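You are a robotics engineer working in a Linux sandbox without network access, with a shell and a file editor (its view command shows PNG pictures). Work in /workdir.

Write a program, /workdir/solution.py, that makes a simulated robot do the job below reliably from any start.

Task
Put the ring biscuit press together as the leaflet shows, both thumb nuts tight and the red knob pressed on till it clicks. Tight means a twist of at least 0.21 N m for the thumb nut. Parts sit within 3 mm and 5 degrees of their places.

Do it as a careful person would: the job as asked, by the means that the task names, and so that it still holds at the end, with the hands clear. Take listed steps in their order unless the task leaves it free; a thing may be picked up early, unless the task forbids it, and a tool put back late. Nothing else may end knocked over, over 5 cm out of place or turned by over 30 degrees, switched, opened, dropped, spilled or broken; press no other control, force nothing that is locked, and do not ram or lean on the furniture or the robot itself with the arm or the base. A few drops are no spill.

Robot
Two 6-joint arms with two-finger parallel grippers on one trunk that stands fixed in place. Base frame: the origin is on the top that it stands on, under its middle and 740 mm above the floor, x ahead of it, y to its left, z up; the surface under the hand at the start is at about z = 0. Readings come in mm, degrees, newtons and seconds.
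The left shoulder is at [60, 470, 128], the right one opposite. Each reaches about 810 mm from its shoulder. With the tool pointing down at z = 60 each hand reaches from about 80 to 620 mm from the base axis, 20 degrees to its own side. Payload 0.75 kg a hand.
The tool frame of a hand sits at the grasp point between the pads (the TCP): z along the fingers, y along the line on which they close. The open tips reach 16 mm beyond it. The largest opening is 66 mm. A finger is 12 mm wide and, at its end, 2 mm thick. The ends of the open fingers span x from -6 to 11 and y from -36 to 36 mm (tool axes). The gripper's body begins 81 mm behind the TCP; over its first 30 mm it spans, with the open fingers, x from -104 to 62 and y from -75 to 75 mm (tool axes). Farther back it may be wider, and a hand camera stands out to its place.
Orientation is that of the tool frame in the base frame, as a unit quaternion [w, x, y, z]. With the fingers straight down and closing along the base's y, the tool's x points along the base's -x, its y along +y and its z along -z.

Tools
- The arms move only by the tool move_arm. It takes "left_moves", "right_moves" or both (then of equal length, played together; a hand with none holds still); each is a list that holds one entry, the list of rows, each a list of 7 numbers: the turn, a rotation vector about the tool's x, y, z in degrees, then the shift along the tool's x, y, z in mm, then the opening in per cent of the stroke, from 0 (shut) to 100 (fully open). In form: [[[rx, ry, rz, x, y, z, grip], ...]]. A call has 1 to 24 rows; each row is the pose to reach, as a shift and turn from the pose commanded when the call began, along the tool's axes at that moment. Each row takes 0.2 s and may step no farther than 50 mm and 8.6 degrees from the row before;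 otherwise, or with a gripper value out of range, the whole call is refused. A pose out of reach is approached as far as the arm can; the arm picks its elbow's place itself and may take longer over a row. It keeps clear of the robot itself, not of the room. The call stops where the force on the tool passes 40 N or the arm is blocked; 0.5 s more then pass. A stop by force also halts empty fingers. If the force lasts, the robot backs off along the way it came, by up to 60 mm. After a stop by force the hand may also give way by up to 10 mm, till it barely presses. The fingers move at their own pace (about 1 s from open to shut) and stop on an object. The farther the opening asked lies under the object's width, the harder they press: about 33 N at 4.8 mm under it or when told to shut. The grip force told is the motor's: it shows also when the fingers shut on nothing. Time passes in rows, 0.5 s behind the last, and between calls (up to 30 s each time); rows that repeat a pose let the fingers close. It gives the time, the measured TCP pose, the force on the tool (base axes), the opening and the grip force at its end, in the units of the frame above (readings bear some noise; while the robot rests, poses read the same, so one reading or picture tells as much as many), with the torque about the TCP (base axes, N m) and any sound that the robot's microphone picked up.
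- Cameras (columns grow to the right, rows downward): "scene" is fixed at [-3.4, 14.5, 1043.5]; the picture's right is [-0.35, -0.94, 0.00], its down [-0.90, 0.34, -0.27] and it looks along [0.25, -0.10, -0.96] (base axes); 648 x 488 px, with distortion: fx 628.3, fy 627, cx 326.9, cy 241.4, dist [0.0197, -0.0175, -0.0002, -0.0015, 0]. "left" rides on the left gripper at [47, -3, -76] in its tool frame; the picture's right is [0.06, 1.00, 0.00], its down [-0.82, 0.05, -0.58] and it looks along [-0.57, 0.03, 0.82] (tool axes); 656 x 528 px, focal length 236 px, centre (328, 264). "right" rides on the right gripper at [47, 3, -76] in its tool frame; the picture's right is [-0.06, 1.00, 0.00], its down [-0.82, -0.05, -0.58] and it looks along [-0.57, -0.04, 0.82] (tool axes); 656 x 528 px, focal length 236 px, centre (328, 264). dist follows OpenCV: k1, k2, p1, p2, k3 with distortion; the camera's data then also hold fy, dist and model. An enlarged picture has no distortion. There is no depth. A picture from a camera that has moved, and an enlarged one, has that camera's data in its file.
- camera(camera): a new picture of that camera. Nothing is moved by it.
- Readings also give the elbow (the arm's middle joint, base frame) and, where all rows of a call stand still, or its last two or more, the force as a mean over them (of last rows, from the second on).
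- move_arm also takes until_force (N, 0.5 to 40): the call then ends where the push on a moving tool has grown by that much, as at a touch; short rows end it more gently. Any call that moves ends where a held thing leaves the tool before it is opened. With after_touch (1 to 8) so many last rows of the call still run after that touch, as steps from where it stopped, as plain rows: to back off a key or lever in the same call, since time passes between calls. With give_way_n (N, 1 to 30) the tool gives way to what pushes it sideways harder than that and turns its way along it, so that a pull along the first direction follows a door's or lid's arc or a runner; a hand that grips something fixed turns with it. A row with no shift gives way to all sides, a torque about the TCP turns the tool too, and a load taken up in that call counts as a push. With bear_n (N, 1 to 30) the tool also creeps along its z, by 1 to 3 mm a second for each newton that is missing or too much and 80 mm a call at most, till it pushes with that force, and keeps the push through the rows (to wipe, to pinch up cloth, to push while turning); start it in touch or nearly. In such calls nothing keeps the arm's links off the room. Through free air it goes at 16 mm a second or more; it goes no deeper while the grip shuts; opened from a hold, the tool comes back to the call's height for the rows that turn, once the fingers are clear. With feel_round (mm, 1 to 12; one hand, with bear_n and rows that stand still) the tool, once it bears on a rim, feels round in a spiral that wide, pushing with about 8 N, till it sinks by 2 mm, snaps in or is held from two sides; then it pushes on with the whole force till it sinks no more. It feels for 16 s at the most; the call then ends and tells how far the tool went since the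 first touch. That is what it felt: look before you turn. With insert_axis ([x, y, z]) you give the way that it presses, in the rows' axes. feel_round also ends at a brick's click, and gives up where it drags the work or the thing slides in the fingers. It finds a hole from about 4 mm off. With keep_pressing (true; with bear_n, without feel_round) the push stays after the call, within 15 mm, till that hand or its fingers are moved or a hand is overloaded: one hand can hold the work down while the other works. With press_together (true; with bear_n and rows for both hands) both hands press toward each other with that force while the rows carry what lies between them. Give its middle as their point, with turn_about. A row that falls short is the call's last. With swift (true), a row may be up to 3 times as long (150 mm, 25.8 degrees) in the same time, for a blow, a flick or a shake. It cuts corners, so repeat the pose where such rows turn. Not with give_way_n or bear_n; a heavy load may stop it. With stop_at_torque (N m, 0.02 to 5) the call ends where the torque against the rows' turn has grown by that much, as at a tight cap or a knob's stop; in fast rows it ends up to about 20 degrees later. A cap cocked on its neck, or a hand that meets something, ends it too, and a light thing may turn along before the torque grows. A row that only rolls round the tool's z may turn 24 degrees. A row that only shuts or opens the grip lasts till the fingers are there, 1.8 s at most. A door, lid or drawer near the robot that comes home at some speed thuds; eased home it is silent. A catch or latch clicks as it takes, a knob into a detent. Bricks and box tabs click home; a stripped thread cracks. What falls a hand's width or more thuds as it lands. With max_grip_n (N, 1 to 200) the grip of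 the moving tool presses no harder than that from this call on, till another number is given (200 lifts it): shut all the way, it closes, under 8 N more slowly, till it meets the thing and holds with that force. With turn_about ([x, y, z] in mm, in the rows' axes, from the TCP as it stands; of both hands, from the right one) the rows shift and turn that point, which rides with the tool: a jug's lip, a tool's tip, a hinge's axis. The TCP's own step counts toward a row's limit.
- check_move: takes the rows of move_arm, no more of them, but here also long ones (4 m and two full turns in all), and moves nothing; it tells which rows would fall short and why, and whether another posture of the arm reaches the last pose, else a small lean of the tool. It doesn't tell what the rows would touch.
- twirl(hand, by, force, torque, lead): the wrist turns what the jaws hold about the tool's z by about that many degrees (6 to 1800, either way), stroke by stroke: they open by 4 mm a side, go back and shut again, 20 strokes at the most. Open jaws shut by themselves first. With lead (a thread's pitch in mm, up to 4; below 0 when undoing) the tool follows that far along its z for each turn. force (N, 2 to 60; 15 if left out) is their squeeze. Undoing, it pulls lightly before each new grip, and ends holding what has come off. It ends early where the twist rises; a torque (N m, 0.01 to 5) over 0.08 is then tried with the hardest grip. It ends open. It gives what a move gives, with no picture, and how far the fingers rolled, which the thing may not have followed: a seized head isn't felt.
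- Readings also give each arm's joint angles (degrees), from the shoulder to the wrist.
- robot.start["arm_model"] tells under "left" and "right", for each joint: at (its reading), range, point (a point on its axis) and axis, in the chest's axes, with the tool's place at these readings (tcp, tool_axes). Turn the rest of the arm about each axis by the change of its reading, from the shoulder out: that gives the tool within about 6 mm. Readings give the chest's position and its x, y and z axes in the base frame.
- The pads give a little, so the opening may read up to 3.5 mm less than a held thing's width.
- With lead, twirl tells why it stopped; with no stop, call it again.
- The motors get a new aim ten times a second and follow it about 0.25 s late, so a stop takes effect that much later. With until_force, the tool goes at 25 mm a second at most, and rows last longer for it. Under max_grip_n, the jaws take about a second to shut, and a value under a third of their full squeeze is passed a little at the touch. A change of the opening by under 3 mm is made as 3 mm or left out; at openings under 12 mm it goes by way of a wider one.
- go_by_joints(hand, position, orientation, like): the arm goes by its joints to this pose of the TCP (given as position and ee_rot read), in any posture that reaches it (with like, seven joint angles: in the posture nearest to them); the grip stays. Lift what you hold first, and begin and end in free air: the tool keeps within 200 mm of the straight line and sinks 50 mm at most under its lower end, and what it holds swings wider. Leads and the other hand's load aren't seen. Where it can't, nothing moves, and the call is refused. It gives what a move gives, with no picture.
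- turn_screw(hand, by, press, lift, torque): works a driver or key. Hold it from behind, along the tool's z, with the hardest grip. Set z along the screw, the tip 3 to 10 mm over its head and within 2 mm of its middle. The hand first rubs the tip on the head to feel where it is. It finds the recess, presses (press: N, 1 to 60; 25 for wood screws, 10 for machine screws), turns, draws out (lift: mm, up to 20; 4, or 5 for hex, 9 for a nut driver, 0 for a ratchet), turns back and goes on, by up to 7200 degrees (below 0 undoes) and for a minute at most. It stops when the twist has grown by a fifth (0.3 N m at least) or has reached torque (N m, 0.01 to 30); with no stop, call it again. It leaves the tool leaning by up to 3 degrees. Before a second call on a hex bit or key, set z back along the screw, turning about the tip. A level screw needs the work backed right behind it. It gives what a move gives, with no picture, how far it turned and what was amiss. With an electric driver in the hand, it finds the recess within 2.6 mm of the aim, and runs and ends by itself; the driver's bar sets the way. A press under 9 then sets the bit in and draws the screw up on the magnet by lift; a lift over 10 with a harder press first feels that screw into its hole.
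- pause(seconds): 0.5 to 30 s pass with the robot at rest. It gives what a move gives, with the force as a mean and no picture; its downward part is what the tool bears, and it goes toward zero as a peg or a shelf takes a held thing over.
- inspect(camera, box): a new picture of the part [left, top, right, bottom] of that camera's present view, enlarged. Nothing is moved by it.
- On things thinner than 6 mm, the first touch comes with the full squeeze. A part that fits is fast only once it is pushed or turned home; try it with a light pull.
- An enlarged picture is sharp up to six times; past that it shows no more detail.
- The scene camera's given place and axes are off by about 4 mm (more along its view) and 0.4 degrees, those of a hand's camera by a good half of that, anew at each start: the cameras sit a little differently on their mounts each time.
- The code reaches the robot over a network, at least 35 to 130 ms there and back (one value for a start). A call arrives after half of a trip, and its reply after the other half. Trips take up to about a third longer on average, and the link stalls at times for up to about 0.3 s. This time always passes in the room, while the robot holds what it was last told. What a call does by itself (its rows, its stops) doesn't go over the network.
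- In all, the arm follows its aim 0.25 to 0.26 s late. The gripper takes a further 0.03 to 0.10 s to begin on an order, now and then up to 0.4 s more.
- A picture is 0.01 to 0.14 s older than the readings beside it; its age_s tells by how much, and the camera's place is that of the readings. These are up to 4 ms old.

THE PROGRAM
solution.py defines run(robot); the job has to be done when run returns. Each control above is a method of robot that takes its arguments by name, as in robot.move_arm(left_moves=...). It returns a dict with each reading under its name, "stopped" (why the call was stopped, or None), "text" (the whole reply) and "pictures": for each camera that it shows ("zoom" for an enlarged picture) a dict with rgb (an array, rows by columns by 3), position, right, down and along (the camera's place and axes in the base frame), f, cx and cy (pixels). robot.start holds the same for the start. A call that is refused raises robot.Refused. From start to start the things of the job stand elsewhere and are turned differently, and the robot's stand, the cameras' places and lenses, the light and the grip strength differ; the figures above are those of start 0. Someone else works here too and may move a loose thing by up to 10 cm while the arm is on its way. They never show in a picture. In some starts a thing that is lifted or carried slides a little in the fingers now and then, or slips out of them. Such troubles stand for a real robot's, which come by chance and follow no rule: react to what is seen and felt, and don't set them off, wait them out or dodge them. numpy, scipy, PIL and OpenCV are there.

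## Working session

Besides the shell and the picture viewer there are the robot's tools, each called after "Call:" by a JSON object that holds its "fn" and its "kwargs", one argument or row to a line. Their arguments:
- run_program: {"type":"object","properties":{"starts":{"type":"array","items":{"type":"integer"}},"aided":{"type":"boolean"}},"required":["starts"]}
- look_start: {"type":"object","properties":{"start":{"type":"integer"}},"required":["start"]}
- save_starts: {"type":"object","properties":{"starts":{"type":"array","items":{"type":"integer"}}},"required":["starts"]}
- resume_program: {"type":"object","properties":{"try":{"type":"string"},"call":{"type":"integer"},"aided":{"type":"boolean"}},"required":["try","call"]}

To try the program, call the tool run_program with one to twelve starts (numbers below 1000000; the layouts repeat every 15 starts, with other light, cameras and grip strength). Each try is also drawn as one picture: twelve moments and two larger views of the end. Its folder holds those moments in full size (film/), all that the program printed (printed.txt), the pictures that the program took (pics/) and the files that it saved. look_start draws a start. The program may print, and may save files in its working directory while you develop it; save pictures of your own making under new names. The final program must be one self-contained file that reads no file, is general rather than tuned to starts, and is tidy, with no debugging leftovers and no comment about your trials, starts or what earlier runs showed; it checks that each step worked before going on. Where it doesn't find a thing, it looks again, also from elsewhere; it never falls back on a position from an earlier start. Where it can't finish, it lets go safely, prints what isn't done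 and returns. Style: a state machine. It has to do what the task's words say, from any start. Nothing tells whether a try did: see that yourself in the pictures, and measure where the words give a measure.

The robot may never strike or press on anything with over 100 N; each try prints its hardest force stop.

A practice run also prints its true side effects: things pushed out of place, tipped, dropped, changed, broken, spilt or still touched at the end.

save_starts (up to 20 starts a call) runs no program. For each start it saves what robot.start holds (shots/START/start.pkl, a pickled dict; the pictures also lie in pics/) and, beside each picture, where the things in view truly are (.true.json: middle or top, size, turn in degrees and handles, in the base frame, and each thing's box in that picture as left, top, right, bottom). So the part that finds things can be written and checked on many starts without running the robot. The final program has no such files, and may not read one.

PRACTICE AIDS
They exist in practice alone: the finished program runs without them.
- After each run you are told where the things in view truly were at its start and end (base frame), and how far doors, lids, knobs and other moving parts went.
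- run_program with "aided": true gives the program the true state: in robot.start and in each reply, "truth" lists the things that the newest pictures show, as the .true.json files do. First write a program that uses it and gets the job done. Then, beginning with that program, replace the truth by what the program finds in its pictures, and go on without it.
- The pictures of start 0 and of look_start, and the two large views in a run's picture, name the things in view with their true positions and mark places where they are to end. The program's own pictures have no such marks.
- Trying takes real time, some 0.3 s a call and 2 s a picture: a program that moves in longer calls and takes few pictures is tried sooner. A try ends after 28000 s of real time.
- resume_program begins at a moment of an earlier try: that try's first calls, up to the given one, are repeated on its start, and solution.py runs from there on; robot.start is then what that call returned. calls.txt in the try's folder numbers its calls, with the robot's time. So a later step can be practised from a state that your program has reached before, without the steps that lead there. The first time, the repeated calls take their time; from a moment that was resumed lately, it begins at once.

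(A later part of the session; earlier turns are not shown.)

```bash
cd /workdir && cat src/d_fit.py src/d_search.py
```

```text
# ---------------------------------------------------------------- pictures and edge fitting

EDGE, BINS = 0.09, 8


def bins_of(across, down):
    return np.round(np.arctan2(down, across) * (BINS / np.pi)) % BINS


class View:
    """A pinhole picture; the camera pose's axes are the picture's right, down and viewing direction."""

    def __init__(self, rgb, camera, f, centre, screens=(), valid=None):
        self.rgb, self.camera, self.f, self.centre = rgb, camera, f, np.array(centre, float)
        self.screens = list(screens)
        self.valid = np.ones(rgb.shape[:2], np.uint8) if valid is None else valid

    @cached_property
    def tone(self):
        """The picture on a scale where dark and bright edges count alike."""
        return cv2.GaussianBlur(np.log(self.rgb.astype(np.float32) + 20), (0, 0), 0.7)

    @cached_property
    def maps(self):
        """How clear an edge there is at each pixel, for each direction of its normal; in five ever halved sizes."""
        gx, gy = (cv2.Sobel(self.tone, cv2.CV_32F, *order, scale=0.25) for order in ((1, 0), (0, 1)))
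        xx, xy, yy = ((a * b) @ np.ones(3, np.float32) for a, b in ((gx, gx), (gx, gy), (gy, gy)))
        inner, maps = cv2.erode(self.valid, np.ones((5, 5), np.uint8)), []
        for c, s, _ in level(np.arange(BINS) * 180 / BINS).astype(np.float32):
            across = c * c * xx + 2 * c * s * xy + s * s * yy
            share = across / (xx + yy + 1e-9)
            maps.append(across / (across + EDGE ** 2) * share * share * share * inner)
        sizes = [maps]
        for _ in range(4):
            sizes.append([cv2.dilate(each, np.ones((2, 2), np.uint8))[1::2, 1::2] for each in sizes[-1]])
        return [np.stack([cv2.GaussianBlur(each, (0, 0), 0.8) for each in maps]) for maps in sizes]

    @cached_property
    def paints(self):
        """How well each pixel fits each of the colours that things have."""
        red, green, blue = cv2.split(np.log(cv2.GaussianBlur(self.rgb, (0, 0), 1.0) + np.float32(8)))
        warm, cool = red - green, blue - green
        tint = np.hypot(warm - 0.02, cool + 0.06)
        return {'green': ramp(-warm - cool, 0.3, 0.45) * ramp(-warm, 0.08, 0.18), 'red': ramp(warm, 0.5, 0.7),
                'brass': ramp(cool, -0.54, -0.68) * ramp(np.abs(warm - 0.2), 0.45, 0.35),
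                'blue': ramp(cool - warm, 0.2, 0.35) * ramp(cool, -0.05, 0.05), 'steel': ramp(tint, 0.33, 0.23),
                'white': ramp(tint, 0.24, 0.14) * ramp(green, 4.15, 4.45),
                'black': ramp(tint, 0.35, 0.22) * ramp(green, 4.4, 4.1)}

    def cast(self, poses, points):
        """Columns and rows of the same points at each of many poses."""
        lens = np.array([[self.f, 0, self.centre[0]], [0, self.f, self.centre[1]], [0, 0, 1]]) @ self.camera.R.T
        maps = lens @ np.concatenate([poses.R, (poses.p - self.camera.p)[..., None]], -1)
        ends = np.column_stack([points, np.ones(len(points))]).T
        u, v, depth = (maps.reshape(-1, 4).astype(np.float32) @ ends.astype(np.float32)).reshape(
            len(poses), 3, -1).swapaxes(0, 1)
        depth = np.maximum(depth, 1)
        return u / depth, v / depth

    def paint(self, name, u, v):
        return cv2.remap(self.paints[name], u, v, cv2.INTER_NEAREST, borderValue=0.3)

    def response(self, u, v, bins, blur):
        """How clear an edge there is within about blur pixels of each point, for a bin of its normal's direction."""
        halvings = int(np.clip(np.round(np.log2(blur)), 0, 4))
        maps = self.maps[halvings]
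        u, v = (u + 0.5) / 2 ** halvings - 0.5, (v + 0.5) / 2 ** halvings - 0.5
        u[(v < 0) | (v > maps.shape[1] - 1)] = -9
        v += bins * maps.shape[1]
        return cv2.remap(maps.reshape(-1, maps.shape[2]), u, v, cv2.INTER_NEAREST, borderValue=0.25)

    def project(self, points):
        local = self.camera.local(points)
        return self.centre + self.f * local[..., :2] / np.maximum(local[..., 2:], 1e-3)

    def rays(self, pixels):
        return np.column_stack([(pixels - self.centre) / self.f, np.ones(len(pixels))]) @ self.camera.R.T

    def hidden(self, points, bodies):
        """Which points lie behind one of the bodies or the arms."""
        return np.logical_or.reduce([body.blocks(points, self.camera.p) for body in [*bodies, *self.screens]]
                                    + [~self.inside(self.project(points))])

    def inside(self, pixels, margin=2):
        size = np.array(self.valid.shape[::-1])
        within = np.all((pixels >= margin) & (pixels < size - 1 - margin), -1)
        index = np.clip(pixels, 0, size - 1).astype(int)
        return within & (self.valid[index[..., 1], index[..., 0]] > 0)

    def scale(self, point):
        """Millimetres to the pixel at a point."""
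        return max(self.camera.local(point)[2], 20.0) / self.f

    def aimed(self, point, grain, size):
        """The same picture from a camera turned straight at a point, with grain mm to the pixel there."""
        camera = self.camera.turned(swing(self.camera.axis, point - self.camera.p), self.camera.p)
        f, centre = norm(point - camera.p) / grain, (size - 1) / 2
        source = np.array([[self.f, 0, self.centre[0]], [0, self.f, self.centre[1]], [0, 0, 1]])
        target = np.array([[f, 0, centre], [0, f, centre], [0, 0, 1]])
        warp = target @ camera.R.T @ self.camera.R @ np.linalg.inv(source)
        shrink = grain / self.scale(point)
        rgb = cv2.GaussianBlur(self.rgb, (0, 0), 0.4 * shrink) if shrink > 1.3 else self.rgb
        rgb = cv2.warpPerspective(rgb, warp, (size, size), borderMode=cv2.BORDER_REPLICATE)
        valid = cv2.warpPerspective(self.valid, warp, (size, size), flags=cv2.INTER_NEAREST)
        return View(rgb, camera, f, (centre, centre), self.screens, valid)

    def outline(self, bodies, others=(), step=5.0):
        """Visible edge points of bodies: their places, pixels and normals in the picture."""
        eye, found = self.camera.p, []
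        for body in bodies:
            spacing = max(step * self.scale(body.middle), 0.5)
            points, tangents, outs = body.shape.edges(body.pose.local(eye), spacing)
            found.append((body.pose(points), tangents @ body.pose.R.T, outs @ body.pose.R.T))
        points, tangents, outs = [np.concatenate(part) for part in zip(*found)]
        keep = self.inside(self.project(points)) & (self.camera.local(points)[:, 2] > 10)
        points, tangents, lifted = points[keep], tangents[keep], (points + 0.25 * outs)[keep]
        for body in [*bodies, *others, *self.screens]:
            keep = ~body.blocks(lifted, eye)
            points, tangents, lifted = points[keep], tangents[keep], lifted[keep]
        pixels = self.project(points)
        along = unit(self.project(points + 0.05 * tangents) - pixels)
        return points, pixels, np.stack([-along[:, 1], along[:, 0]], 1)

    def slopes(self, points, normals, pivot):
        """How far edge points move along their normals in the picture with a shift and a turn about a pivot."""
        local = self.camera.local(points)
        slope = np.column_stack([normals, -np.sum(normals * local[:, :2], 1) / local[:, 2]])
        pull = (slope * self.f / local[:, 2:]) @ self.camera.R.T
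        return np.hstack([pull, np.radians(np.cross(points - pivot, pull))])

    def contrast(self, pixels, normals, reach):
        """Edge strength along each normal, at offsets -reach ... reach pixels."""
        offsets = np.arange(-reach - 1, reach + 2, dtype=float)
        line = pixels[:, None] + normals[:, None] * offsets[None, :, None]
        along = np.stack([normals[:, 1], -normals[:, 0]], 1)[:, None]
        tone = sum(cv2.remap(self.tone, (line + along * t).astype(np.float32), None, cv2.INTER_LINEAR,
                             borderMode=cv2.BORDER_REPLICATE) for t in (-1.5, 0, 1.5)) / 3
        return np.linalg.norm(tone[:, 2:] - tone[:, :-2], axis=2) * self.inside(line[:, 1:-1], 1)

    def match(self, pixels, normals, spread):
        """For each edge point the offset to the likeliest edge in the picture, and how clear that edge is."""
        reach = int(np.ceil(2.2 * spread)) + 2
        strength = self.contrast(pixels, normals, reach)
        before, here, after = strength[:, :-2], strength[:, 1:-1], strength[:, 2:]
        peak = (here >= before) & (here > after)
        offsets = np.arange(1 - reach, reach) + 0.5 * (after - before) / np.maximum(2 * here - before - after, 1e-6)
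        clear = np.where(peak, here ** 2 / (here ** 2 + EDGE ** 2), 0)
        best = np.argmax(clear * np.exp(-0.5 * (np.where(peak, offsets, 0) / spread) ** 2), 1)
        rows = np.arange(len(pixels))
        return np.where(peak[rows, best], offsets[rows, best], 0), clear[rows, best]


class Fit:
    """A rigid motion that lays bodies on their edges in pictures. The score is the share of edge points that agree;
    doubt is the covariance of the shift (mm) and turn (degrees) at the pivot."""

    def __init__(self, motion=Pose(), score=0.0, count=0, doubt=None, pivot=None):
        self.motion, self.score, self.count, self.doubt, self.pivot = motion, score, count, doubt, pivot


def within(shift, turn):
    """The covariance of a pose that may be off by a shift and a turn, each one number or along the base's axes."""
    return np.diag(np.concatenate([np.broadcast_to(shift, 3), np.broadcast_to(turn, 3)]) ** 2.0)


def motion_of(change, pivot):
    return Pose().turned(rot(change[..., 3:]), pivot).shifted(change[..., :3])


def change_of(motion, pivot):
    return np.concatenate([motion(pivot) - pivot, rotvec(motion.R)])


def refine(views, bodies, others, doubt, pivot, motion=Pose(), spreads=(3, 2, 1.5, 1, 1)):
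    """Refine the common pose of bodies, beginning at a motion; spreads are the search widths in pixels."""
    prior, fit = np.linalg.inv(doubt), Fit()
    for spread in spreads:
        moved, centre, seen = [body.moved(motion) for body in bodies], motion(pivot), []
        for view in views:
            points, pixels, normals = view.outline(moved, others)
            if len(points):
                seen.append((view.slopes(points, normals, centre), *view.match(pixels, normals, spread)))
        if sum(len(part[1]) for part in seen) < 12:
            return Fit()
        slopes, offsets, clear = [np.concatenate(part) for part in zip(*seen)]
        so_far, change = change_of(motion, pivot), np.zeros(6)
        for _ in range(4):
            weights = clear / (1 + ((offsets - slopes @ change) / (0.6 * spread)) ** 2) ** 2 / (2 + 2 * spread ** 2)
            normal = (slopes.T * weights) @ slopes + prior
            change = np.linalg.solve(normal, slopes.T @ (weights * offsets) - prior @ so_far)
        motion = motion_of(change, centre) @ motion
        agree = clear * np.exp(-0.5 * ((offsets - slopes @ change) / 0.9) ** 2)
        fit = Fit(motion, float(agree.mean()), len(agree), np.linalg.inv(normal), pivot)
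    return fit


def locate(views, bodies, others, doubt, pivot=None):
    """Fit bodies whose pose is in doubt: a swarm of poses is bred on ever finer edge maps, and its best are refined."""
    pivot = bodies[0].middle if pivot is None else pivot
    outlines = [(view, *view.outline(bodies, others)) for view in views]
    count = sum(len(points) for _, points, _, _ in outlines)
    if count < 12:
        return Fit()
    slopes = np.vstack([view.slopes(points, normals, pivot) for view, points, _, normals in outlines])
    metric, prior, skip = slopes.T @ slopes / count, np.linalg.inv(doubt), count // 200 + 1
    random, swarm = np.random.default_rng(0), np.zeros((1, 6))
    blur = np.sqrt(np.trace(metric @ doubt))
    jitter = 1.5 * doubt
    for blur in np.geomspace(np.clip(blur / 2.5, 1.5, 16), 1.2, 6):
        young = swarm[random.integers(len(swarm), size=1200)]
        swarm = np.vstack([swarm, young + random.normal(size=young.shape) @ np.linalg.cholesky(jitter).T])
        motions = motion_of(swarm, pivot)
        scores = sum(view.response(*view.cast(motions, points[::skip]), bins_of(*normals[::skip].T), blur).sum(1)
                     for view, points, _, normals in outlines) * skip / count
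        swarm = swarm[np.argsort(0.004 * np.sum(swarm @ prior * swarm, 1) - scores)[:40]]
        jitter = np.linalg.inv(2 * prior + 2 * metric / blur ** 2)
    starts = [np.zeros(6)]
    for change in swarm:
        if all((change - start) @ metric @ (change - start) > 2 for start in starts) and len(starts) < 4:
            starts.append(change)
    fits = [refine(views, bodies, others, doubt, pivot, motion_of(start, pivot)) for start in starts]
    return max(fits, key=lambda fit: fit.score * fit.count / (fit.count + 20))


# ---------------------------------------------------------------- finding things

PAINTS = {'stand': 'green', 'leaflet': 'white', 'board': 'blue', 'knob': 'red', 'cup': 'brass', 'yoke': 'white',
          'bridge': 'green', 'dish': 'white', 'plunger': 'white', 'sleeve': 'black', 'die': 'black', 'nut': 'brass',
          'barrel': 'steel'}
PAINTED_UP_TO = {'stand': 19, 'plunger': 15}
TABLE_LOW, TABLE_HIGH = np.array([-60, -600]), np.array([760, 640])


def evenly(rows, count):
    return rows[np.linspace(0, len(rows) - 1, count).astype(int)]


class Sketch:
    """The points by which a thing is known: within its coloured part, on its edges and just outside its outline."""

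    def __init__(self, kind):
        self.kind, self.body = kind, Body(kind, Pose())
        self.turned = kind in KINDS and not KINDS[kind].plate
        shape, self.top = self.body.shape, PAINTED_UP_TO.get(kind, np.inf)
        points = np.random.default_rng(0).uniform(shape.low, shape.high, (20000, 3))
        self.inner = points[(shape.distance(points) < -0.6) & (points[:, 2] < self.top)][:28]
        rims = np.vstack([shape.edges(eye, self.body.radius / 4)[0] for eye in 900 * unit([[1, 1, 1], [-1, -1, -1]])])
        rims = rims[ConvexHull(rims).vertices]
        self.rims = rims[np.unique(np.argmax(rims @ unit(np.random.default_rng(0).normal(size=(90, 3))).T, 0))]

    @lru_cache(None)
    def seen_from(self, polar, azimuth):
        """Edge points, points a step along the edge from them and points outside; and the edges' length in radii."""
        shape = self.body.shape
        eye = self.body.centre + about(Z, azimuth) @ about(Y, polar) @ Z * max(400, 3 * self.body.radius)
        points, tangents, outs = shape.edges(eye, self.body.radius / 20)
        shown = np.flatnonzero(~shape.blocks(points + 0.25 * outs, eye - points))
        outer = (points + outs * (3 + self.body.radius / 25))[points[:, 2] <= self.top]
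        outer = outer[~shape.blocks(np.tile(eye, (len(outer), 1)), 2 * (outer - eye))]
        chosen = evenly(shown, 64)
        return np.vstack([points[chosen], (points + 0.3 * tangents)[chosen], evenly(outer, 24)]), len(shown) / 20

    def filled(self, view, poses):
        return view.paint(PAINTS[self.kind], *view.cast(poses, self.inner)).mean(1)

    def likeness(self, view, poses, blur):
        """How well each pose fits a picture, with blur mm of leeway at the edges."""
        eyes = poses.inv()(view.camera.p) - self.body.centre
        azimuths, step = heading(eyes), 6 if self.turned else 15
        if self.turned:
            poses, azimuths = poses @ Pose(about(Z, azimuths)), 0 * azimuths
        keys = angle(eyes, Z) // step * 1000 + (azimuths + 7.5) % 360 // 15
        u, v = np.zeros((2, len(poses), 152), np.float32)
        lengths = np.zeros(len(poses))
        for key in np.unique(keys):
            alike = keys == key
            points, lengths[alike] = self.seen_from((key // 1000 + 0.5) * step, key % 1000 * 15)
            u[alike], v[alike] = view.cast(poses[alike], points)
        bins = bins_of(v[:, :64] - v[:, 64:128], u[:, 64:128] - u[:, :64])
        edges = view.response(u[:, :64], v[:, :64], bins, blur / view.scale(np.median(poses.p, 0))).mean(1)
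        colour = self.filled(view, poses) - 0.7 * view.paint(PAINTS[self.kind], u[:, 128:], v[:, 128:]).mean(1)
        return (edges - 0.15) * np.sqrt(lengths / 10) + colour * (0.1 if self.kind == 'barrel' else 0.5)

    def rotations(self, random, count):
        """Ways in which the thing may stand or lie. The leaflet faces the robot."""
        tilts, span = np.zeros(count), 50 if self.kind == 'leaflet' else 180
        if self.turned:
            tilts = random.choice([0, 180, 90], count, p=[0.7, 0.1, 0.2])
            tilts = np.where(random.random(count) < 0.5, tilts, random.uniform(0, 125, count))
        roll = random.choice([0, 0, 0, 90], count) * (self.kind == 'bridge')
        return about(Z, random.uniform(-span, span, count)) @ about(Y, tilts) @ about(X, roll)

    def rested(self, poses, ground, lifts):
        """The poses raised or lowered till the thing lies on the ground."""
        rims = (poses.R.reshape(-1, 3) @ self.rims.T).reshape(len(poses), 3, -1) + poses.p[..., None]
        return poses.shifted(np.outer((ground(rims[:, 0], rims[:, 1]) - rims[:, 2]).max(1) + lifts, Z))


sketch_of = lru_cache(None)(Sketch)


class Find:
    """A thing as found in a picture. quality tells how well it fits; gain also counts how much it explains,
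    and how likely it is to lie so."""

    def __init__(self, view, body, others, fit):
        self.body, self.fit = body, fit
        inner = sketch_of(body.kind).inner
        seen = ~view.hidden(body.pose(inner), others)
        paint = view.paint(PAINTS[body.kind], *view.cast(Pose.join([body.pose]), inner))[0]
        self.colour = paint[seen].sum() / max(seen.sum(), 6)
        eye, spacing = body.pose.local(view.camera.p), max(5 * view.scale(body.middle), 0.5)
        points, _, outs = body.shape.edges(eye, spacing)
        self.shown = fit.count / max(np.sum(~body.shape.blocks(points + 0.25 * outs, eye - points)), 1)
        painted = ramp(self.colour, -0.6, 0.2) if body.kind == 'barrel' else ramp(self.colour, 0.1, 0.7)
        self.quality = fit.score * painted * ramp(self.shown, 0.1, 0.6) ** 0.5
        self.gain = (self.quality - 0.25) * (fit.count * spacing) ** 0.7 * (1 + 0.15 * (body.pose.axis[2] > 0.99))


def seeds_of(view, kind, others, near, reach, random):
    """Lines of sight to pixels of a thing's colour, where no known body explains them."""
    rows, columns = np.nonzero(view.paints[PAINTS[kind]][::2, ::2] * view.valid[::2, ::2] > 0.5)
    pixels = 2.0 * np.column_stack([columns, rows])[random.permutation(len(rows))[:30000]]
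    rays = view.rays(pixels)
    rays /= np.maximum(-rays[:, 2:], 1e-3)
    points = view.camera.p + rays * (view.camera.p[2] - (20 if near is None else near[2]))
    keep = np.all((points[:, :2] > TABLE_LOW) & (points[:, :2] < TABLE_HIGH), 1)
    if near is not None:
        keep &= norm(np.cross(unit(rays), near - view.camera.p)) < reach + Body(kind, Pose()).radius
    rays, points = rays[keep][:6000], points[keep][:6000]
    lifted = points - rays * (60 if kind == 'barrel' else 0) * (random.random((len(rays), 1)) < 0.5)
    return rays[~view.hidden(lifted, others)]


def leaders(order, places, axes):
    """The first few in an order that differ in place or axis, at most four for one place."""
    chosen, crowd = [], np.zeros(len(places))
    while len(order) and len(chosen) < 36:
        chosen.append(order[0])
        near = norm(places[order] - places[order[0]]) < 1
        crowd[order[near]] += 1
        order = order[~(near & (norm(axes[order] - axes[order[0]]) < 1)) & (crowd[order] < 4)]
    return np.array(chosen)


def find(view, kind, others, ground, near=None, reach=np.inf, guess=None, floors=(0,)):
    """Search a picture for a thing that rests on the ground, or so much above it, within reach of a point.
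    A swarm of poses is sown on pixels of its colour and bred; the best are refined. Gives the best Find, or None."""
    sketch, random = sketch_of(kind), np.random.default_rng(0)
    rays, centre, count = seeds_of(view, kind, others, near, reach, random), sketch.body.centre, 24000
    if len(rays) < 5:
        return None
    rays, R = rays[random.integers(len(rays), size=count)], sketch.rotations(random, count)
    marks, lifts = apply(R, sketch.inner[random.integers(len(sketch.inner), size=count)]), random.choice(floors, count)
    heights = lifts - (R[:, 2] @ sketch.rims.T).min(1) + marks[:, 2] + 4
    swarm = Pose(R, view.camera.p + rays * (view.camera.p[2] - heights)[:, None] - marks)
    best = np.argsort(-sketch.filled(view, swarm) + 0.3 * random.random(count))[:count // 3]
    swarm, lifts = swarm[best], lifts[best]
    for blur in np.geomspace(3 + sketch.body.radius / 15, max(1.0, 1.4 * view.scale(np.median(swarm.p, 0))), 7):
        swarm = sketch.rested(swarm, ground, lifts)
        middles = swarm(centre)
        scores = sketch.likeness(view, swarm, blur) - (0 if near is None else norm(middles - near) > reach)
        order = np.argsort(-scores)[:3000]
        best = leaders(order, middles / (8 + sketch.body.radius / 3), swarm.axis / 0.4)
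        elders, parents = swarm[best], best[(len(best) * random.random(1800) ** 2).astype(int)]
        sizes = blur * random.choice([0.4, 1, 2], (len(parents), 1))
        turns = random.normal(size=(len(parents), 3)) * np.degrees(sizes / sketch.body.radius)
        turns[:, :2] *= (random.random((len(parents), 1)) < 0.6) * (1 if sketch.turned else 0.3 * (kind in KINDS))
        young = swarm[parents].turned(rot(turns), middles[parents]).shifted(random.normal(size=turns.shape) * sizes * 0.6)
        swarm, lifts = Pose.join([elders, young]), lifts[np.concatenate([best, parents])]
    bodies = (Body(kind, elders[i]) for i in range(len(elders)))
    bodies = list(islice((body for body in bodies if not any(clash(body, other) for other in others)), 5))
    doubt, finds = within((4, 4, 2), 5 if kind in KINDS else (0.4, 0.4, 3)), []
    for body in bodies + ([] if guess is None else [Body(kind, guess)]):
        fit = refine([view], [body], others, doubt, body.middle, spreads=(2.5, 1.5, 1))
        finds.append(Find(view, body.moved(fit.motion), others, fit))
    return max(finds, key=lambda each: each.gain, default=None)


def clash(body, other):
    """Whether one body lies deep in another."""
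    if norm(body.middle - other.middle) > body.radius + other.radius or other.kind == 'board':
        return False
    return np.mean(other.distance(body.pose(sketch_of(body.kind).inner)) < 0.5) > 0.2
```

```bash
cd /workdir && cat src/e_kin.py src/f_model.py src/g_arm.py src/i_rig.py
```

```text
# ---------------------------------------------------------------- the arm's build

SHOULDERS = {'left': np.array([60, 470, 128.0]), 'right': np.array([60, -470, 128.0])}
UPPER_ARM, UPPER_BEND, FOREARM, HAND = 305.85, 11.227, 300.0, 199.7
TOOL_AXES = np.array([[0, 0, 1], [0, 1, 0], [-1, 0, 0.0]])
JOINT_LOW = np.array([-170, -95, 28, -150, 12, -168.0])
JOINT_HIGH = np.array([170, 66, 168, 150, 119, 168.0])
OPEN = 66.0
PAD = np.array([3.0, 0, 9.0])
FINGER = np.array([(16.5, -1.1, 8.7, 0, 2.4), (-33, -21.1, 18.1, 6.1, 26.4), (-58, -29, 28, 9, 28)])


def tool_rotation(azimuth, tilt):
    """The tool pointing down, leaning by tilt toward an azimuth, with its camera on the near side."""
    return about(Z, azimuth) @ about(Y, 90 - tilt) @ TOOL_AXES


def chain(shoulder, q):
    """Tool pose, and a point on and the direction of each joint's axis."""
    q = np.asarray(q).T
    waist = about(Z, q[0])
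    elbow = shoulder + (waist @ about(Y, q[1] + UPPER_BEND))[..., 2] * UPPER_ARM
    fore = waist @ about(Y, q[1] + q[2] - 90)
    wrist = elbow + fore[..., 0] * FOREARM
    rolled = fore @ about(X, q[3])
    R = rolled @ about(Y, q[4]) @ about(X, q[5]) @ TOOL_AXES
    points = np.stack(np.broadcast_arrays(shoulder, shoulder, elbow, wrist, wrist, wrist), -2)
    axes = np.stack([waist[..., 2], waist[..., 1], waist[..., 1], fore[..., 0], rolled[..., 1], R[..., 2]], -2)
    return Pose(R, wrist + R[..., 2] * HAND), points, axes


def joints_for(shoulder, tool):
    """Joint angles (elbow up, wrist bent down) for a tool pose, or as near to it as the arm stretches."""
    to_wrist = tool.p - tool.axis * HAND - shoulder
    span = np.clip(norm(to_wrist), 10, UPPER_ARM + FOREARM - 1e-3)
    rise = 90 - angle(to_wrist, Z)
    at_shoulder, at_wrist = (np.degrees(np.arccos(np.clip((span ** 2 + a ** 2 - b ** 2) / (2 * span * a), -1, 1)))
                             for a, b in ((UPPER_ARM, FOREARM), (FOREARM, UPPER_ARM)))
    waist, lift, dip = heading(to_wrist), 90 - rise - at_shoulder - UPPER_BEND, at_wrist - rise
    M = about(Y, -dip) @ about(Z, -waist) @ tool.R @ TOOL_AXES.T
    hand = np.degrees([np.arctan2(M[..., 1, 0], -M[..., 2, 0]), np.arccos(np.clip(M[..., 0, 0], -1, 1)),
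                       np.arctan2(M[..., 0, 1], M[..., 0, 2])])
    return np.stack([waist, lift, dip - lift + 90, *hand], -1)


def finger(side, width, grown=0.0):
    """The hull of a finger in the tool frame; grown, it is the part of the picture that the finger may hide."""
    rows = FINGER if grown else FINGER[:2]
    corners = [(x, side * (width / 2 + y), z + grown) for z, x0, x1, y0, y1 in rows
               for x in (x0 - grown, x1 + grown) for y in (y0 - grown, y1 + grown)]
    if grown:
        corners += [(x, side * (width / 2 + y), -81) for x in (-24, 24) for y in (2, 32)]
    return Hull(np.array(corners), beyond=-10)


@lru_cache(None)
def finger_balls(width):
    """Balls (x, y, z, radius) that fill the fingers in the tool frame."""
    balls = []
    for z in (15, 11, 6, 0, -8, -18, -30, -44):
        x0, x1, y0, y1 = (np.interp(z, FINGER[::-1, 0], column) for column in FINGER[::-1, 1:].T)
        radius = (y1 - y0) / 2
        balls += [(x, side * (width / 2 + y0 + radius), z, radius) for side in (1, -1)
                  for x in np.linspace(x0 + 0.7 * radius, x1 - 0.7 * radius, 4)]
    return np.array(balls)


@lru_cache(None)
def palm_balls(width):
    """Balls that fill the rest of the hand: finger roots, rail, both cameras and the wrist."""
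    balls = [(x, side * (width / 2 + 18), z, 13) for side in (1, -1) for x, z in ((-17, -54), (17, -54), (0, -70))]
    balls += [(x, y, -93, 14) for x in (-10, 10) for y in np.linspace(-65, 65, 9)]
    balls += [(x, y, -102, 5) for x in (-29, 29) for y in np.linspace(-70, 70, 11)]
    balls += [(52, 0, -85, 13), (33, 0, -90, 8), (-30, 0, -97, 9), (-48, 0, -132, 14)]
    balls += [(x, y, z, 15) for x, z in ((-91, -117), (-70, -129)) for y in (-10, 10)]
    balls += [(-8, 0, -125, 30), (0, 0, -160, 38), (0, 0, -200, 45)]
    return np.array(balls, float)


class ArmModel:
    """Where the hand truly is for a reading. A Kalman filter learns, from pictures of the stand, the joints' offsets
    and sag, the arm's mounting, and a last twist that holds only near the posture where it was seen."""
    SPREAD = np.array([0.8] * 3 + [2.0] * 3 + [0.0, 0.5, 0.5, 1.0, 1.0, 0.0] + [4, 4, 2, 0.3, 0.3, 0.3] + [0.8] * 3 + [0.2] * 3)
    SAG = np.array([0.0, 0.0, 0.0, 0.0, 0.0, 0.0])

    def __init__(self, shoulder):
        self.shoulder, self.seen_at = shoulder, None
        self.state = np.concatenate([np.zeros(6), self.SAG, np.zeros(12)])
        self.doubt = np.diag(self.SPREAD ** 2)

    def loads(self, q):
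        """Gravity's torque at each joint, in units of its own."""
        tool, points, axes = chain(self.shoulder, q)
        masses = [(1, 0.8, (points[..., 1, :] + points[..., 2, :]) / 2),
                  (2, 0.8, (points[..., 2, :] + points[..., 3, :]) / 2), (5, 1.0, tool.p - 100 * tool.axis)]
        torques = sum(mass * np.sum(axes * np.cross(at[..., None, :] - points, -Z), -1) * (np.arange(6) <= last)
                      for last, mass, at in masses)
        return torques / [1, 800, 400, 100, 100, 100]

    def nearness(self, q):
        return 0.0 * q[..., 0] if self.seen_at is None else np.exp(-(norm(q - self.seen_at) / 50) ** 2)

    def true(self, q):
        offsets, sag, base, local = self.state.reshape(4, 6)
        tool = chain(self.shoulder, q + offsets + sag * self.loads(q))[0]
        tool = tool.turned(rot(base[3:]), self.shoulder).shifted(base[:3])
        twist = np.multiply.outer(self.nearness(q), local)
        return Pose(rot(twist[..., 3:]) @ tool.R, tool.p + twist[..., :3])

    def joints(self, pose):
        """The readings at which the hand truly is at a pose."""
        q = wanted = joints_for(self.shoulder, pose)
        for _ in range(4):
            q = q + wrap(wanted - joints_for(self.shoulder, self.true(q)))
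        return q

    def move_to(self, q):
        keep = np.concatenate([np.ones(18), np.full(6, min(self.nearness(q), 0.95))])
        self.state[18:] *= self.nearness(q)
        self.doubt = self.doubt * np.outer(keep, keep) + np.diag(self.SPREAD ** 2 * (1 - keep ** 2))
        self.seen_at = q

    def slopes(self, q, pivot):
        """How a point that rides with the hand shifts and turns with each of the model's numbers."""
        def turns(axes, origins):
            return np.hstack([np.radians(np.cross(axes, pivot - origins)), axes])

        tool, points, axes = chain(self.shoulder, q)
        joints, shifts = turns(axes, points), np.eye(3, 6)
        return np.vstack([joints, joints * self.loads(q)[:, None], shifts, turns(np.eye(3), self.shoulder),
                          shifts, turns(np.eye(3), tool.p)]).T

    def expected(self, q, point):
        """The covariance with which a thing at a point may appear shifted and turned from the hand."""
        self.move_to(q)
        slopes = self.slopes(q, point)
        return 2 * slopes @ self.doubt @ slopes.T + within(1.5, 0.4)

    def learn(self, q, fit):
        """Take in the fit of something whose place is known, seen from the hand at the readings q."""
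        wanted = fit.motion.inv() @ self.true(q)
        slopes = self.slopes(q, fit.pivot)
        gain = self.doubt @ slopes.T @ np.linalg.inv(slopes @ self.doubt @ slopes.T + fit.doubt)
        before = self.state.copy()
        for _ in range(3):
            error = change_of(wanted @ self.true(q).inv(), fit.pivot)
            self.state = before + gain @ (error + slopes @ (self.state - before))
        self.doubt = self.doubt - gain @ slopes @ self.doubt


# ---------------------------------------------------------------- driving an arm

class Trouble(Exception):
    """A step did not go as planned."""


def quaternion_matrix(q):
    return Rotation.from_quat([q[1], q[2], q[3], q[0]]).as_matrix()


def camera_pose(picture):
    u, _, v = np.linalg.svd(np.array([picture['right'], picture['down'], picture['along']]).T)
    return Pose(u @ v, picture['position'])


class Arm:
    """One arm, moved by where the hand truly is. Each joint rests off its command by a sag and, against the way
    that it came, by its friction; both are learnt from the readings and added to the commands."""
    PLAY = np.array([0.12, 0.72, 0.5, 0.15, 0.3, 0.1])

    def __init__(self, rig, side, start):
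        self.rig, self.side, self.shoulder = rig, side, SHOULDERS[side]
        self.model = ArmModel(self.shoulder)
        self.note(start)
        self.sent, self.opening, self.held = self.read, OPEN, None
        self.mount = self.told_mount = self.read.inv() @ camera_pose(start['pictures'][side])
        self.pictures = 1
        self.lag = np.stack([np.zeros(6), self.PLAY], 1)
        self.lag_doubt = np.array([np.diag([0.4 ** 2, (0.3 * play) ** 2]) for play in self.PLAY])

    def note(self, reply):
        side = self.side
        self.read = Pose(quaternion_matrix(reply[side + '_ee_rot']), reply[side + '_position'])
        self.q, self.width = joints_for(self.shoulder, self.read), reply[side + '_grip_width']
        self.force, self.torque = np.array(reply[side + '_force']), np.array(reply[side + '_ft_torque'])

    def note_camera(self, camera):
        """The arm creeps at rest, so its newest reading is the place of its camera."""
        self.pictures += 1
        self.told_mount = self.told_mount.toward(self.read.inv() @ camera, 1 / self.pictures)
        self.q = joints_for(self.shoulder, camera @ self.told_mount.inv())

    @property
    def pose(self):
        return self.model.true(self.q)

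    @property
    def load(self):
        return self.held.moved(self.pose)

    def send(self, commands, openings=None, **options):
        """Play commanded poses; tells why they stopped, if they did."""
        openings = np.broadcast_to(self.opening if openings is None else openings, len(commands))
        for first in range(0, len(commands), 24):
            part = commands[first:first + 24]
            steps, grips = self.sent.inv() @ part, np.clip(openings[first:first + 24] / OPEN * 100, 0, 100)
            rows = np.column_stack([rotvec(steps.R), steps.p, grips]).tolist()
            reply = self.rig.call('move_arm', **{self.side + '_moves': [rows]}, **options)
            self.sent, self.opening = part[-1], openings[first + len(part) - 1]
            if reply['stopped']:
                self.sent = self.read
                return reply['stopped']
        return None

    def commands(self, q):
        """The commands that take the joints through the readings q, and the ways that they go at the end."""
        padded = np.vstack([self.q, self.q, q, q[-1]])
        ways = np.clip((padded[3:] - padded[:-3]) / 0.1, -1, 1)
        return chain(self.shoulder, q + self.lag[:, 0] + self.lag[:, 1] * ways)[0], ways[-1]

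    def follow(self, rows, free=True, hold=1, opening=None, **options):
        """Go through true poses, one to a row. Only a move in free air teaches the joints' lag."""
        q, before = self.model.joints(rows), self.q
        commands, ways = self.commands(q)
        stopped = self.send(Pose.join([commands] + [commands[-1]] * hold), opening, **options)
        if free and not stopped:
            self.learn_lag(ways, norm(self.q - before))
        return stopped

    def learn_lag(self, ways, travel):
        behind = joints_for(self.shoulder, self.sent) - self.q
        self.lag_doubt[:, 0, 0] += 0.1 ** 2 + min(0.01 * travel, 0.3) ** 2
        for j in np.flatnonzero(np.abs(ways) > 0.9):
            slope = np.array([1, ways[j]])
            gain = self.lag_doubt[j] @ slope / (slope @ self.lag_doubt[j] @ slope + 0.1 ** 2)
            self.lag[j] += gain * np.clip(behind[j] - slope @ self.lag[j], -1, 1)
            self.lag_doubt[j] -= np.outer(gain, slope @ self.lag_doubt[j])

    def travel(self, path, pace=32.0, **options):
        """Follow a finely stepped path at up to pace mm to the row, easing in and out."""
        shifts, turns = path[:-1].gap(path[1:])
        joints = np.abs(np.diff(joints_for(self.shoulder, path), axis=0)).max(1)
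        effort = np.cumsum([0, *np.maximum.reduce([shifts / pace, turns / 6, joints / 8])])
        count = int(effort[-1]) + 1
        speeds = np.ones(count) if count < 4 else np.array([0.5, *np.ones(count - 1), 0.6, 0.25])
        places = np.interp(np.cumsum(speeds) / speeds.sum() * effort[-1], effort, np.arange(len(path)))
        rows = [path[i].toward(path[i + 1], place - i) for place in places for i in [min(int(place), len(path) - 2)]]
        return self.follow(Pose.join(rows), **options)

    def line(self, pose, pace=12.0, **options):
        return self.travel(straight(self.pose, pose), pace, **options)

    def settle(self, pose, within=1.0, tries=3):
        for _ in range(tries):
            if norm(self.pose(PAD) - pose(PAD)) < within:
                break
            self.line(pose)

    def grip(self, opening, **options):
        """Open or shut the fingers with the joints at ease."""
        return self.send(self.commands(self.q[None])[0], opening, **options)


def straight(start, end):
    shift, turn = start.gap(end)
    return start.toward(end, np.linspace(0, 1, int(max(shift / 8, turn / 2)) + 2))


# ---------------------------------------------------------------- the robot and its cameras

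class Balls:
    """Hides what lies behind a set of balls."""

    def __init__(self, centres, radii):
        self.centres, self.radii = centres, radii

    def blocks(self, points, eye):
        rays, offsets = points - eye, self.centres - eye
        along = unit(rays) @ offsets.T
        aside = np.sum(offsets ** 2, 1) - along ** 2
        return np.any((aside < self.radii ** 2) & (along > 0) & (along < norm(rays)[:, None]), 1)


def plain_view(picture, camera):
    return View(picture['rgb'], camera, picture['f'], (picture['cx'] - 0.5, picture['cy'] - 0.5))


def pieced(tiles):
    """One view from several enlarged parts of a camera's picture."""
    if len(tiles) == 1:
        return tiles[0]
    f, sizes = tiles[0].f, [np.array(tile.valid.shape[::-1]) for tile in tiles]
    centre = np.max([tile.centre * f / tile.f for tile in tiles], 0)
    size = tuple(np.max([(size - tile.centre) * f / tile.f + centre for tile, size in zip(tiles, sizes)], 0).astype(int))
    rgb, valid = np.zeros(size[::-1] + (3,), np.uint8), np.zeros(size[::-1], np.uint8)
    for tile in tiles:
        warp = np.column_stack([np.eye(2) * f / tile.f, centre - tile.centre * f / tile.f])
        cv2.warpAffine(tile.rgb, warp, size, rgb, cv2.INTER_CUBIC, cv2.BORDER_TRANSPARENT)
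        cv2.warpAffine(tile.valid, warp, size, valid, cv2.INTER_NEAREST, cv2.BORDER_TRANSPARENT)
    return View(rgb, tiles[0].camera, f, centre, valid=valid)


class Rig:
    """Both arms and the three cameras."""

    def __init__(self, robot):
        self.robot, self.firsts = robot, robot.start['pictures']
        self.arms = [Arm(self, side, robot.start) for side in SHOULDERS]
        self.scene_camera, self.text = camera_pose(self.firsts['scene']), ''
        for arm in self.arms:
            self.find_mount(arm)

    def other(self, arm):
        return self.arms[arm is self.arms[0]]

    def call(self, name, **arguments):
        try:
            reply = getattr(self.robot, name)(**arguments)
        except self.robot.Refused as refusal:
            raise Trouble('%s was refused: %s' % (name, refusal))
        if name != 'inspect':
            self.text = reply['text']
            for arm in self.arms:
                arm.note(reply)
        return reply

    def find_mount(self, arm):
        """Correct the place of a hand's camera by where it sees the fingers."""
        view = plain_view(self.firsts[arm.side], arm.told_mount)
        fingers = [Body('finger', Pose(), finger(side, arm.width)) for side in (1, -1)]
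        fit = refine([view], fingers, (), within(1.5, 0.3), PAD, spreads=(6, 4, 2.5, 1.5, 1, 1))
        if fit.score > 0.4:
            arm.mount = fit.motion.inv() @ arm.told_mount

    def camera(self, arm):
        return arm.pose @ arm.mount if arm else self.scene_camera

    def screens(self, viewer):
        """The parts of the arms that may hide something from a camera."""
        found = []
        for arm in self.arms:
            own = arm is viewer
            found += [Body('finger', arm.pose, finger(side, arm.width, 1.0 if own else 2.5)) for side in (1, -1)]
            if not own:
                centres, radii, _ = arm_balls(arm.shoulder, Pose.join([arm.pose]), arm.width)
                first = len(finger_balls(0))
                found.append(Balls(centres[0, first:], radii[first:] + 5))
        return found

    def snap(self, arm, points=None, margin=0.0, grain=np.inf):
        """A picture from a hand's camera, or from the scene's for no arm, enlarged so that it just shows points.
        It is pieced together from several if one would have more than grain mm to the pixel."""
        name = arm.side if arm else 'scene'
        whole = plain_view(self.firsts[name], self.camera(arm))
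        size = np.array(whole.valid.shape[::-1], float)
        low, high, share = np.zeros(2), size, 1.0
        if points is not None:
            around = (np.reshape(points, (-1, 1, 3)) + margin * np.vstack([np.eye(3), -np.eye(3)])).reshape(-1, 3)
            pixels = np.clip(whole.project(around), 0, size)
            low, high = pixels.min(0), pixels.max(0)
            share = min(((high - low) / size).max(), grain / whole.scale(around.mean(0)))
        span = size * np.clip(share, 1 / 6, 1)
        counts = np.maximum(np.ceil((high - low) / span - 0.1), 1)
        extent = np.minimum(span * (0.98 * counts + 0.02), size)
        first = np.clip((low + high - extent) / 2, 0, size - extent)
        steps = [np.linspace(*ends) for ends in zip(first, first + extent - span, counts.astype(int))]
        tiles = [self.call('inspect', camera=name, box=[float(x) for x in (u, v, u + span[0], v + span[1])])
                 ['pictures']['zoom'] for u in steps[0] for v in steps[1]]
        if arm:
            arm.note_camera(camera_pose(tiles[0]))
        view = pieced([plain_view(tile, self.camera(arm)) for tile in tiles])
        view.screens = self.screens(arm)
        return view


def corners(body):
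    low, high = body.shape.low, body.shape.high
    return body.pose([(x, y, z) for x in (low[0], high[0]) for y in (low[1], high[1]) for z in (low[2], high[2])])
```

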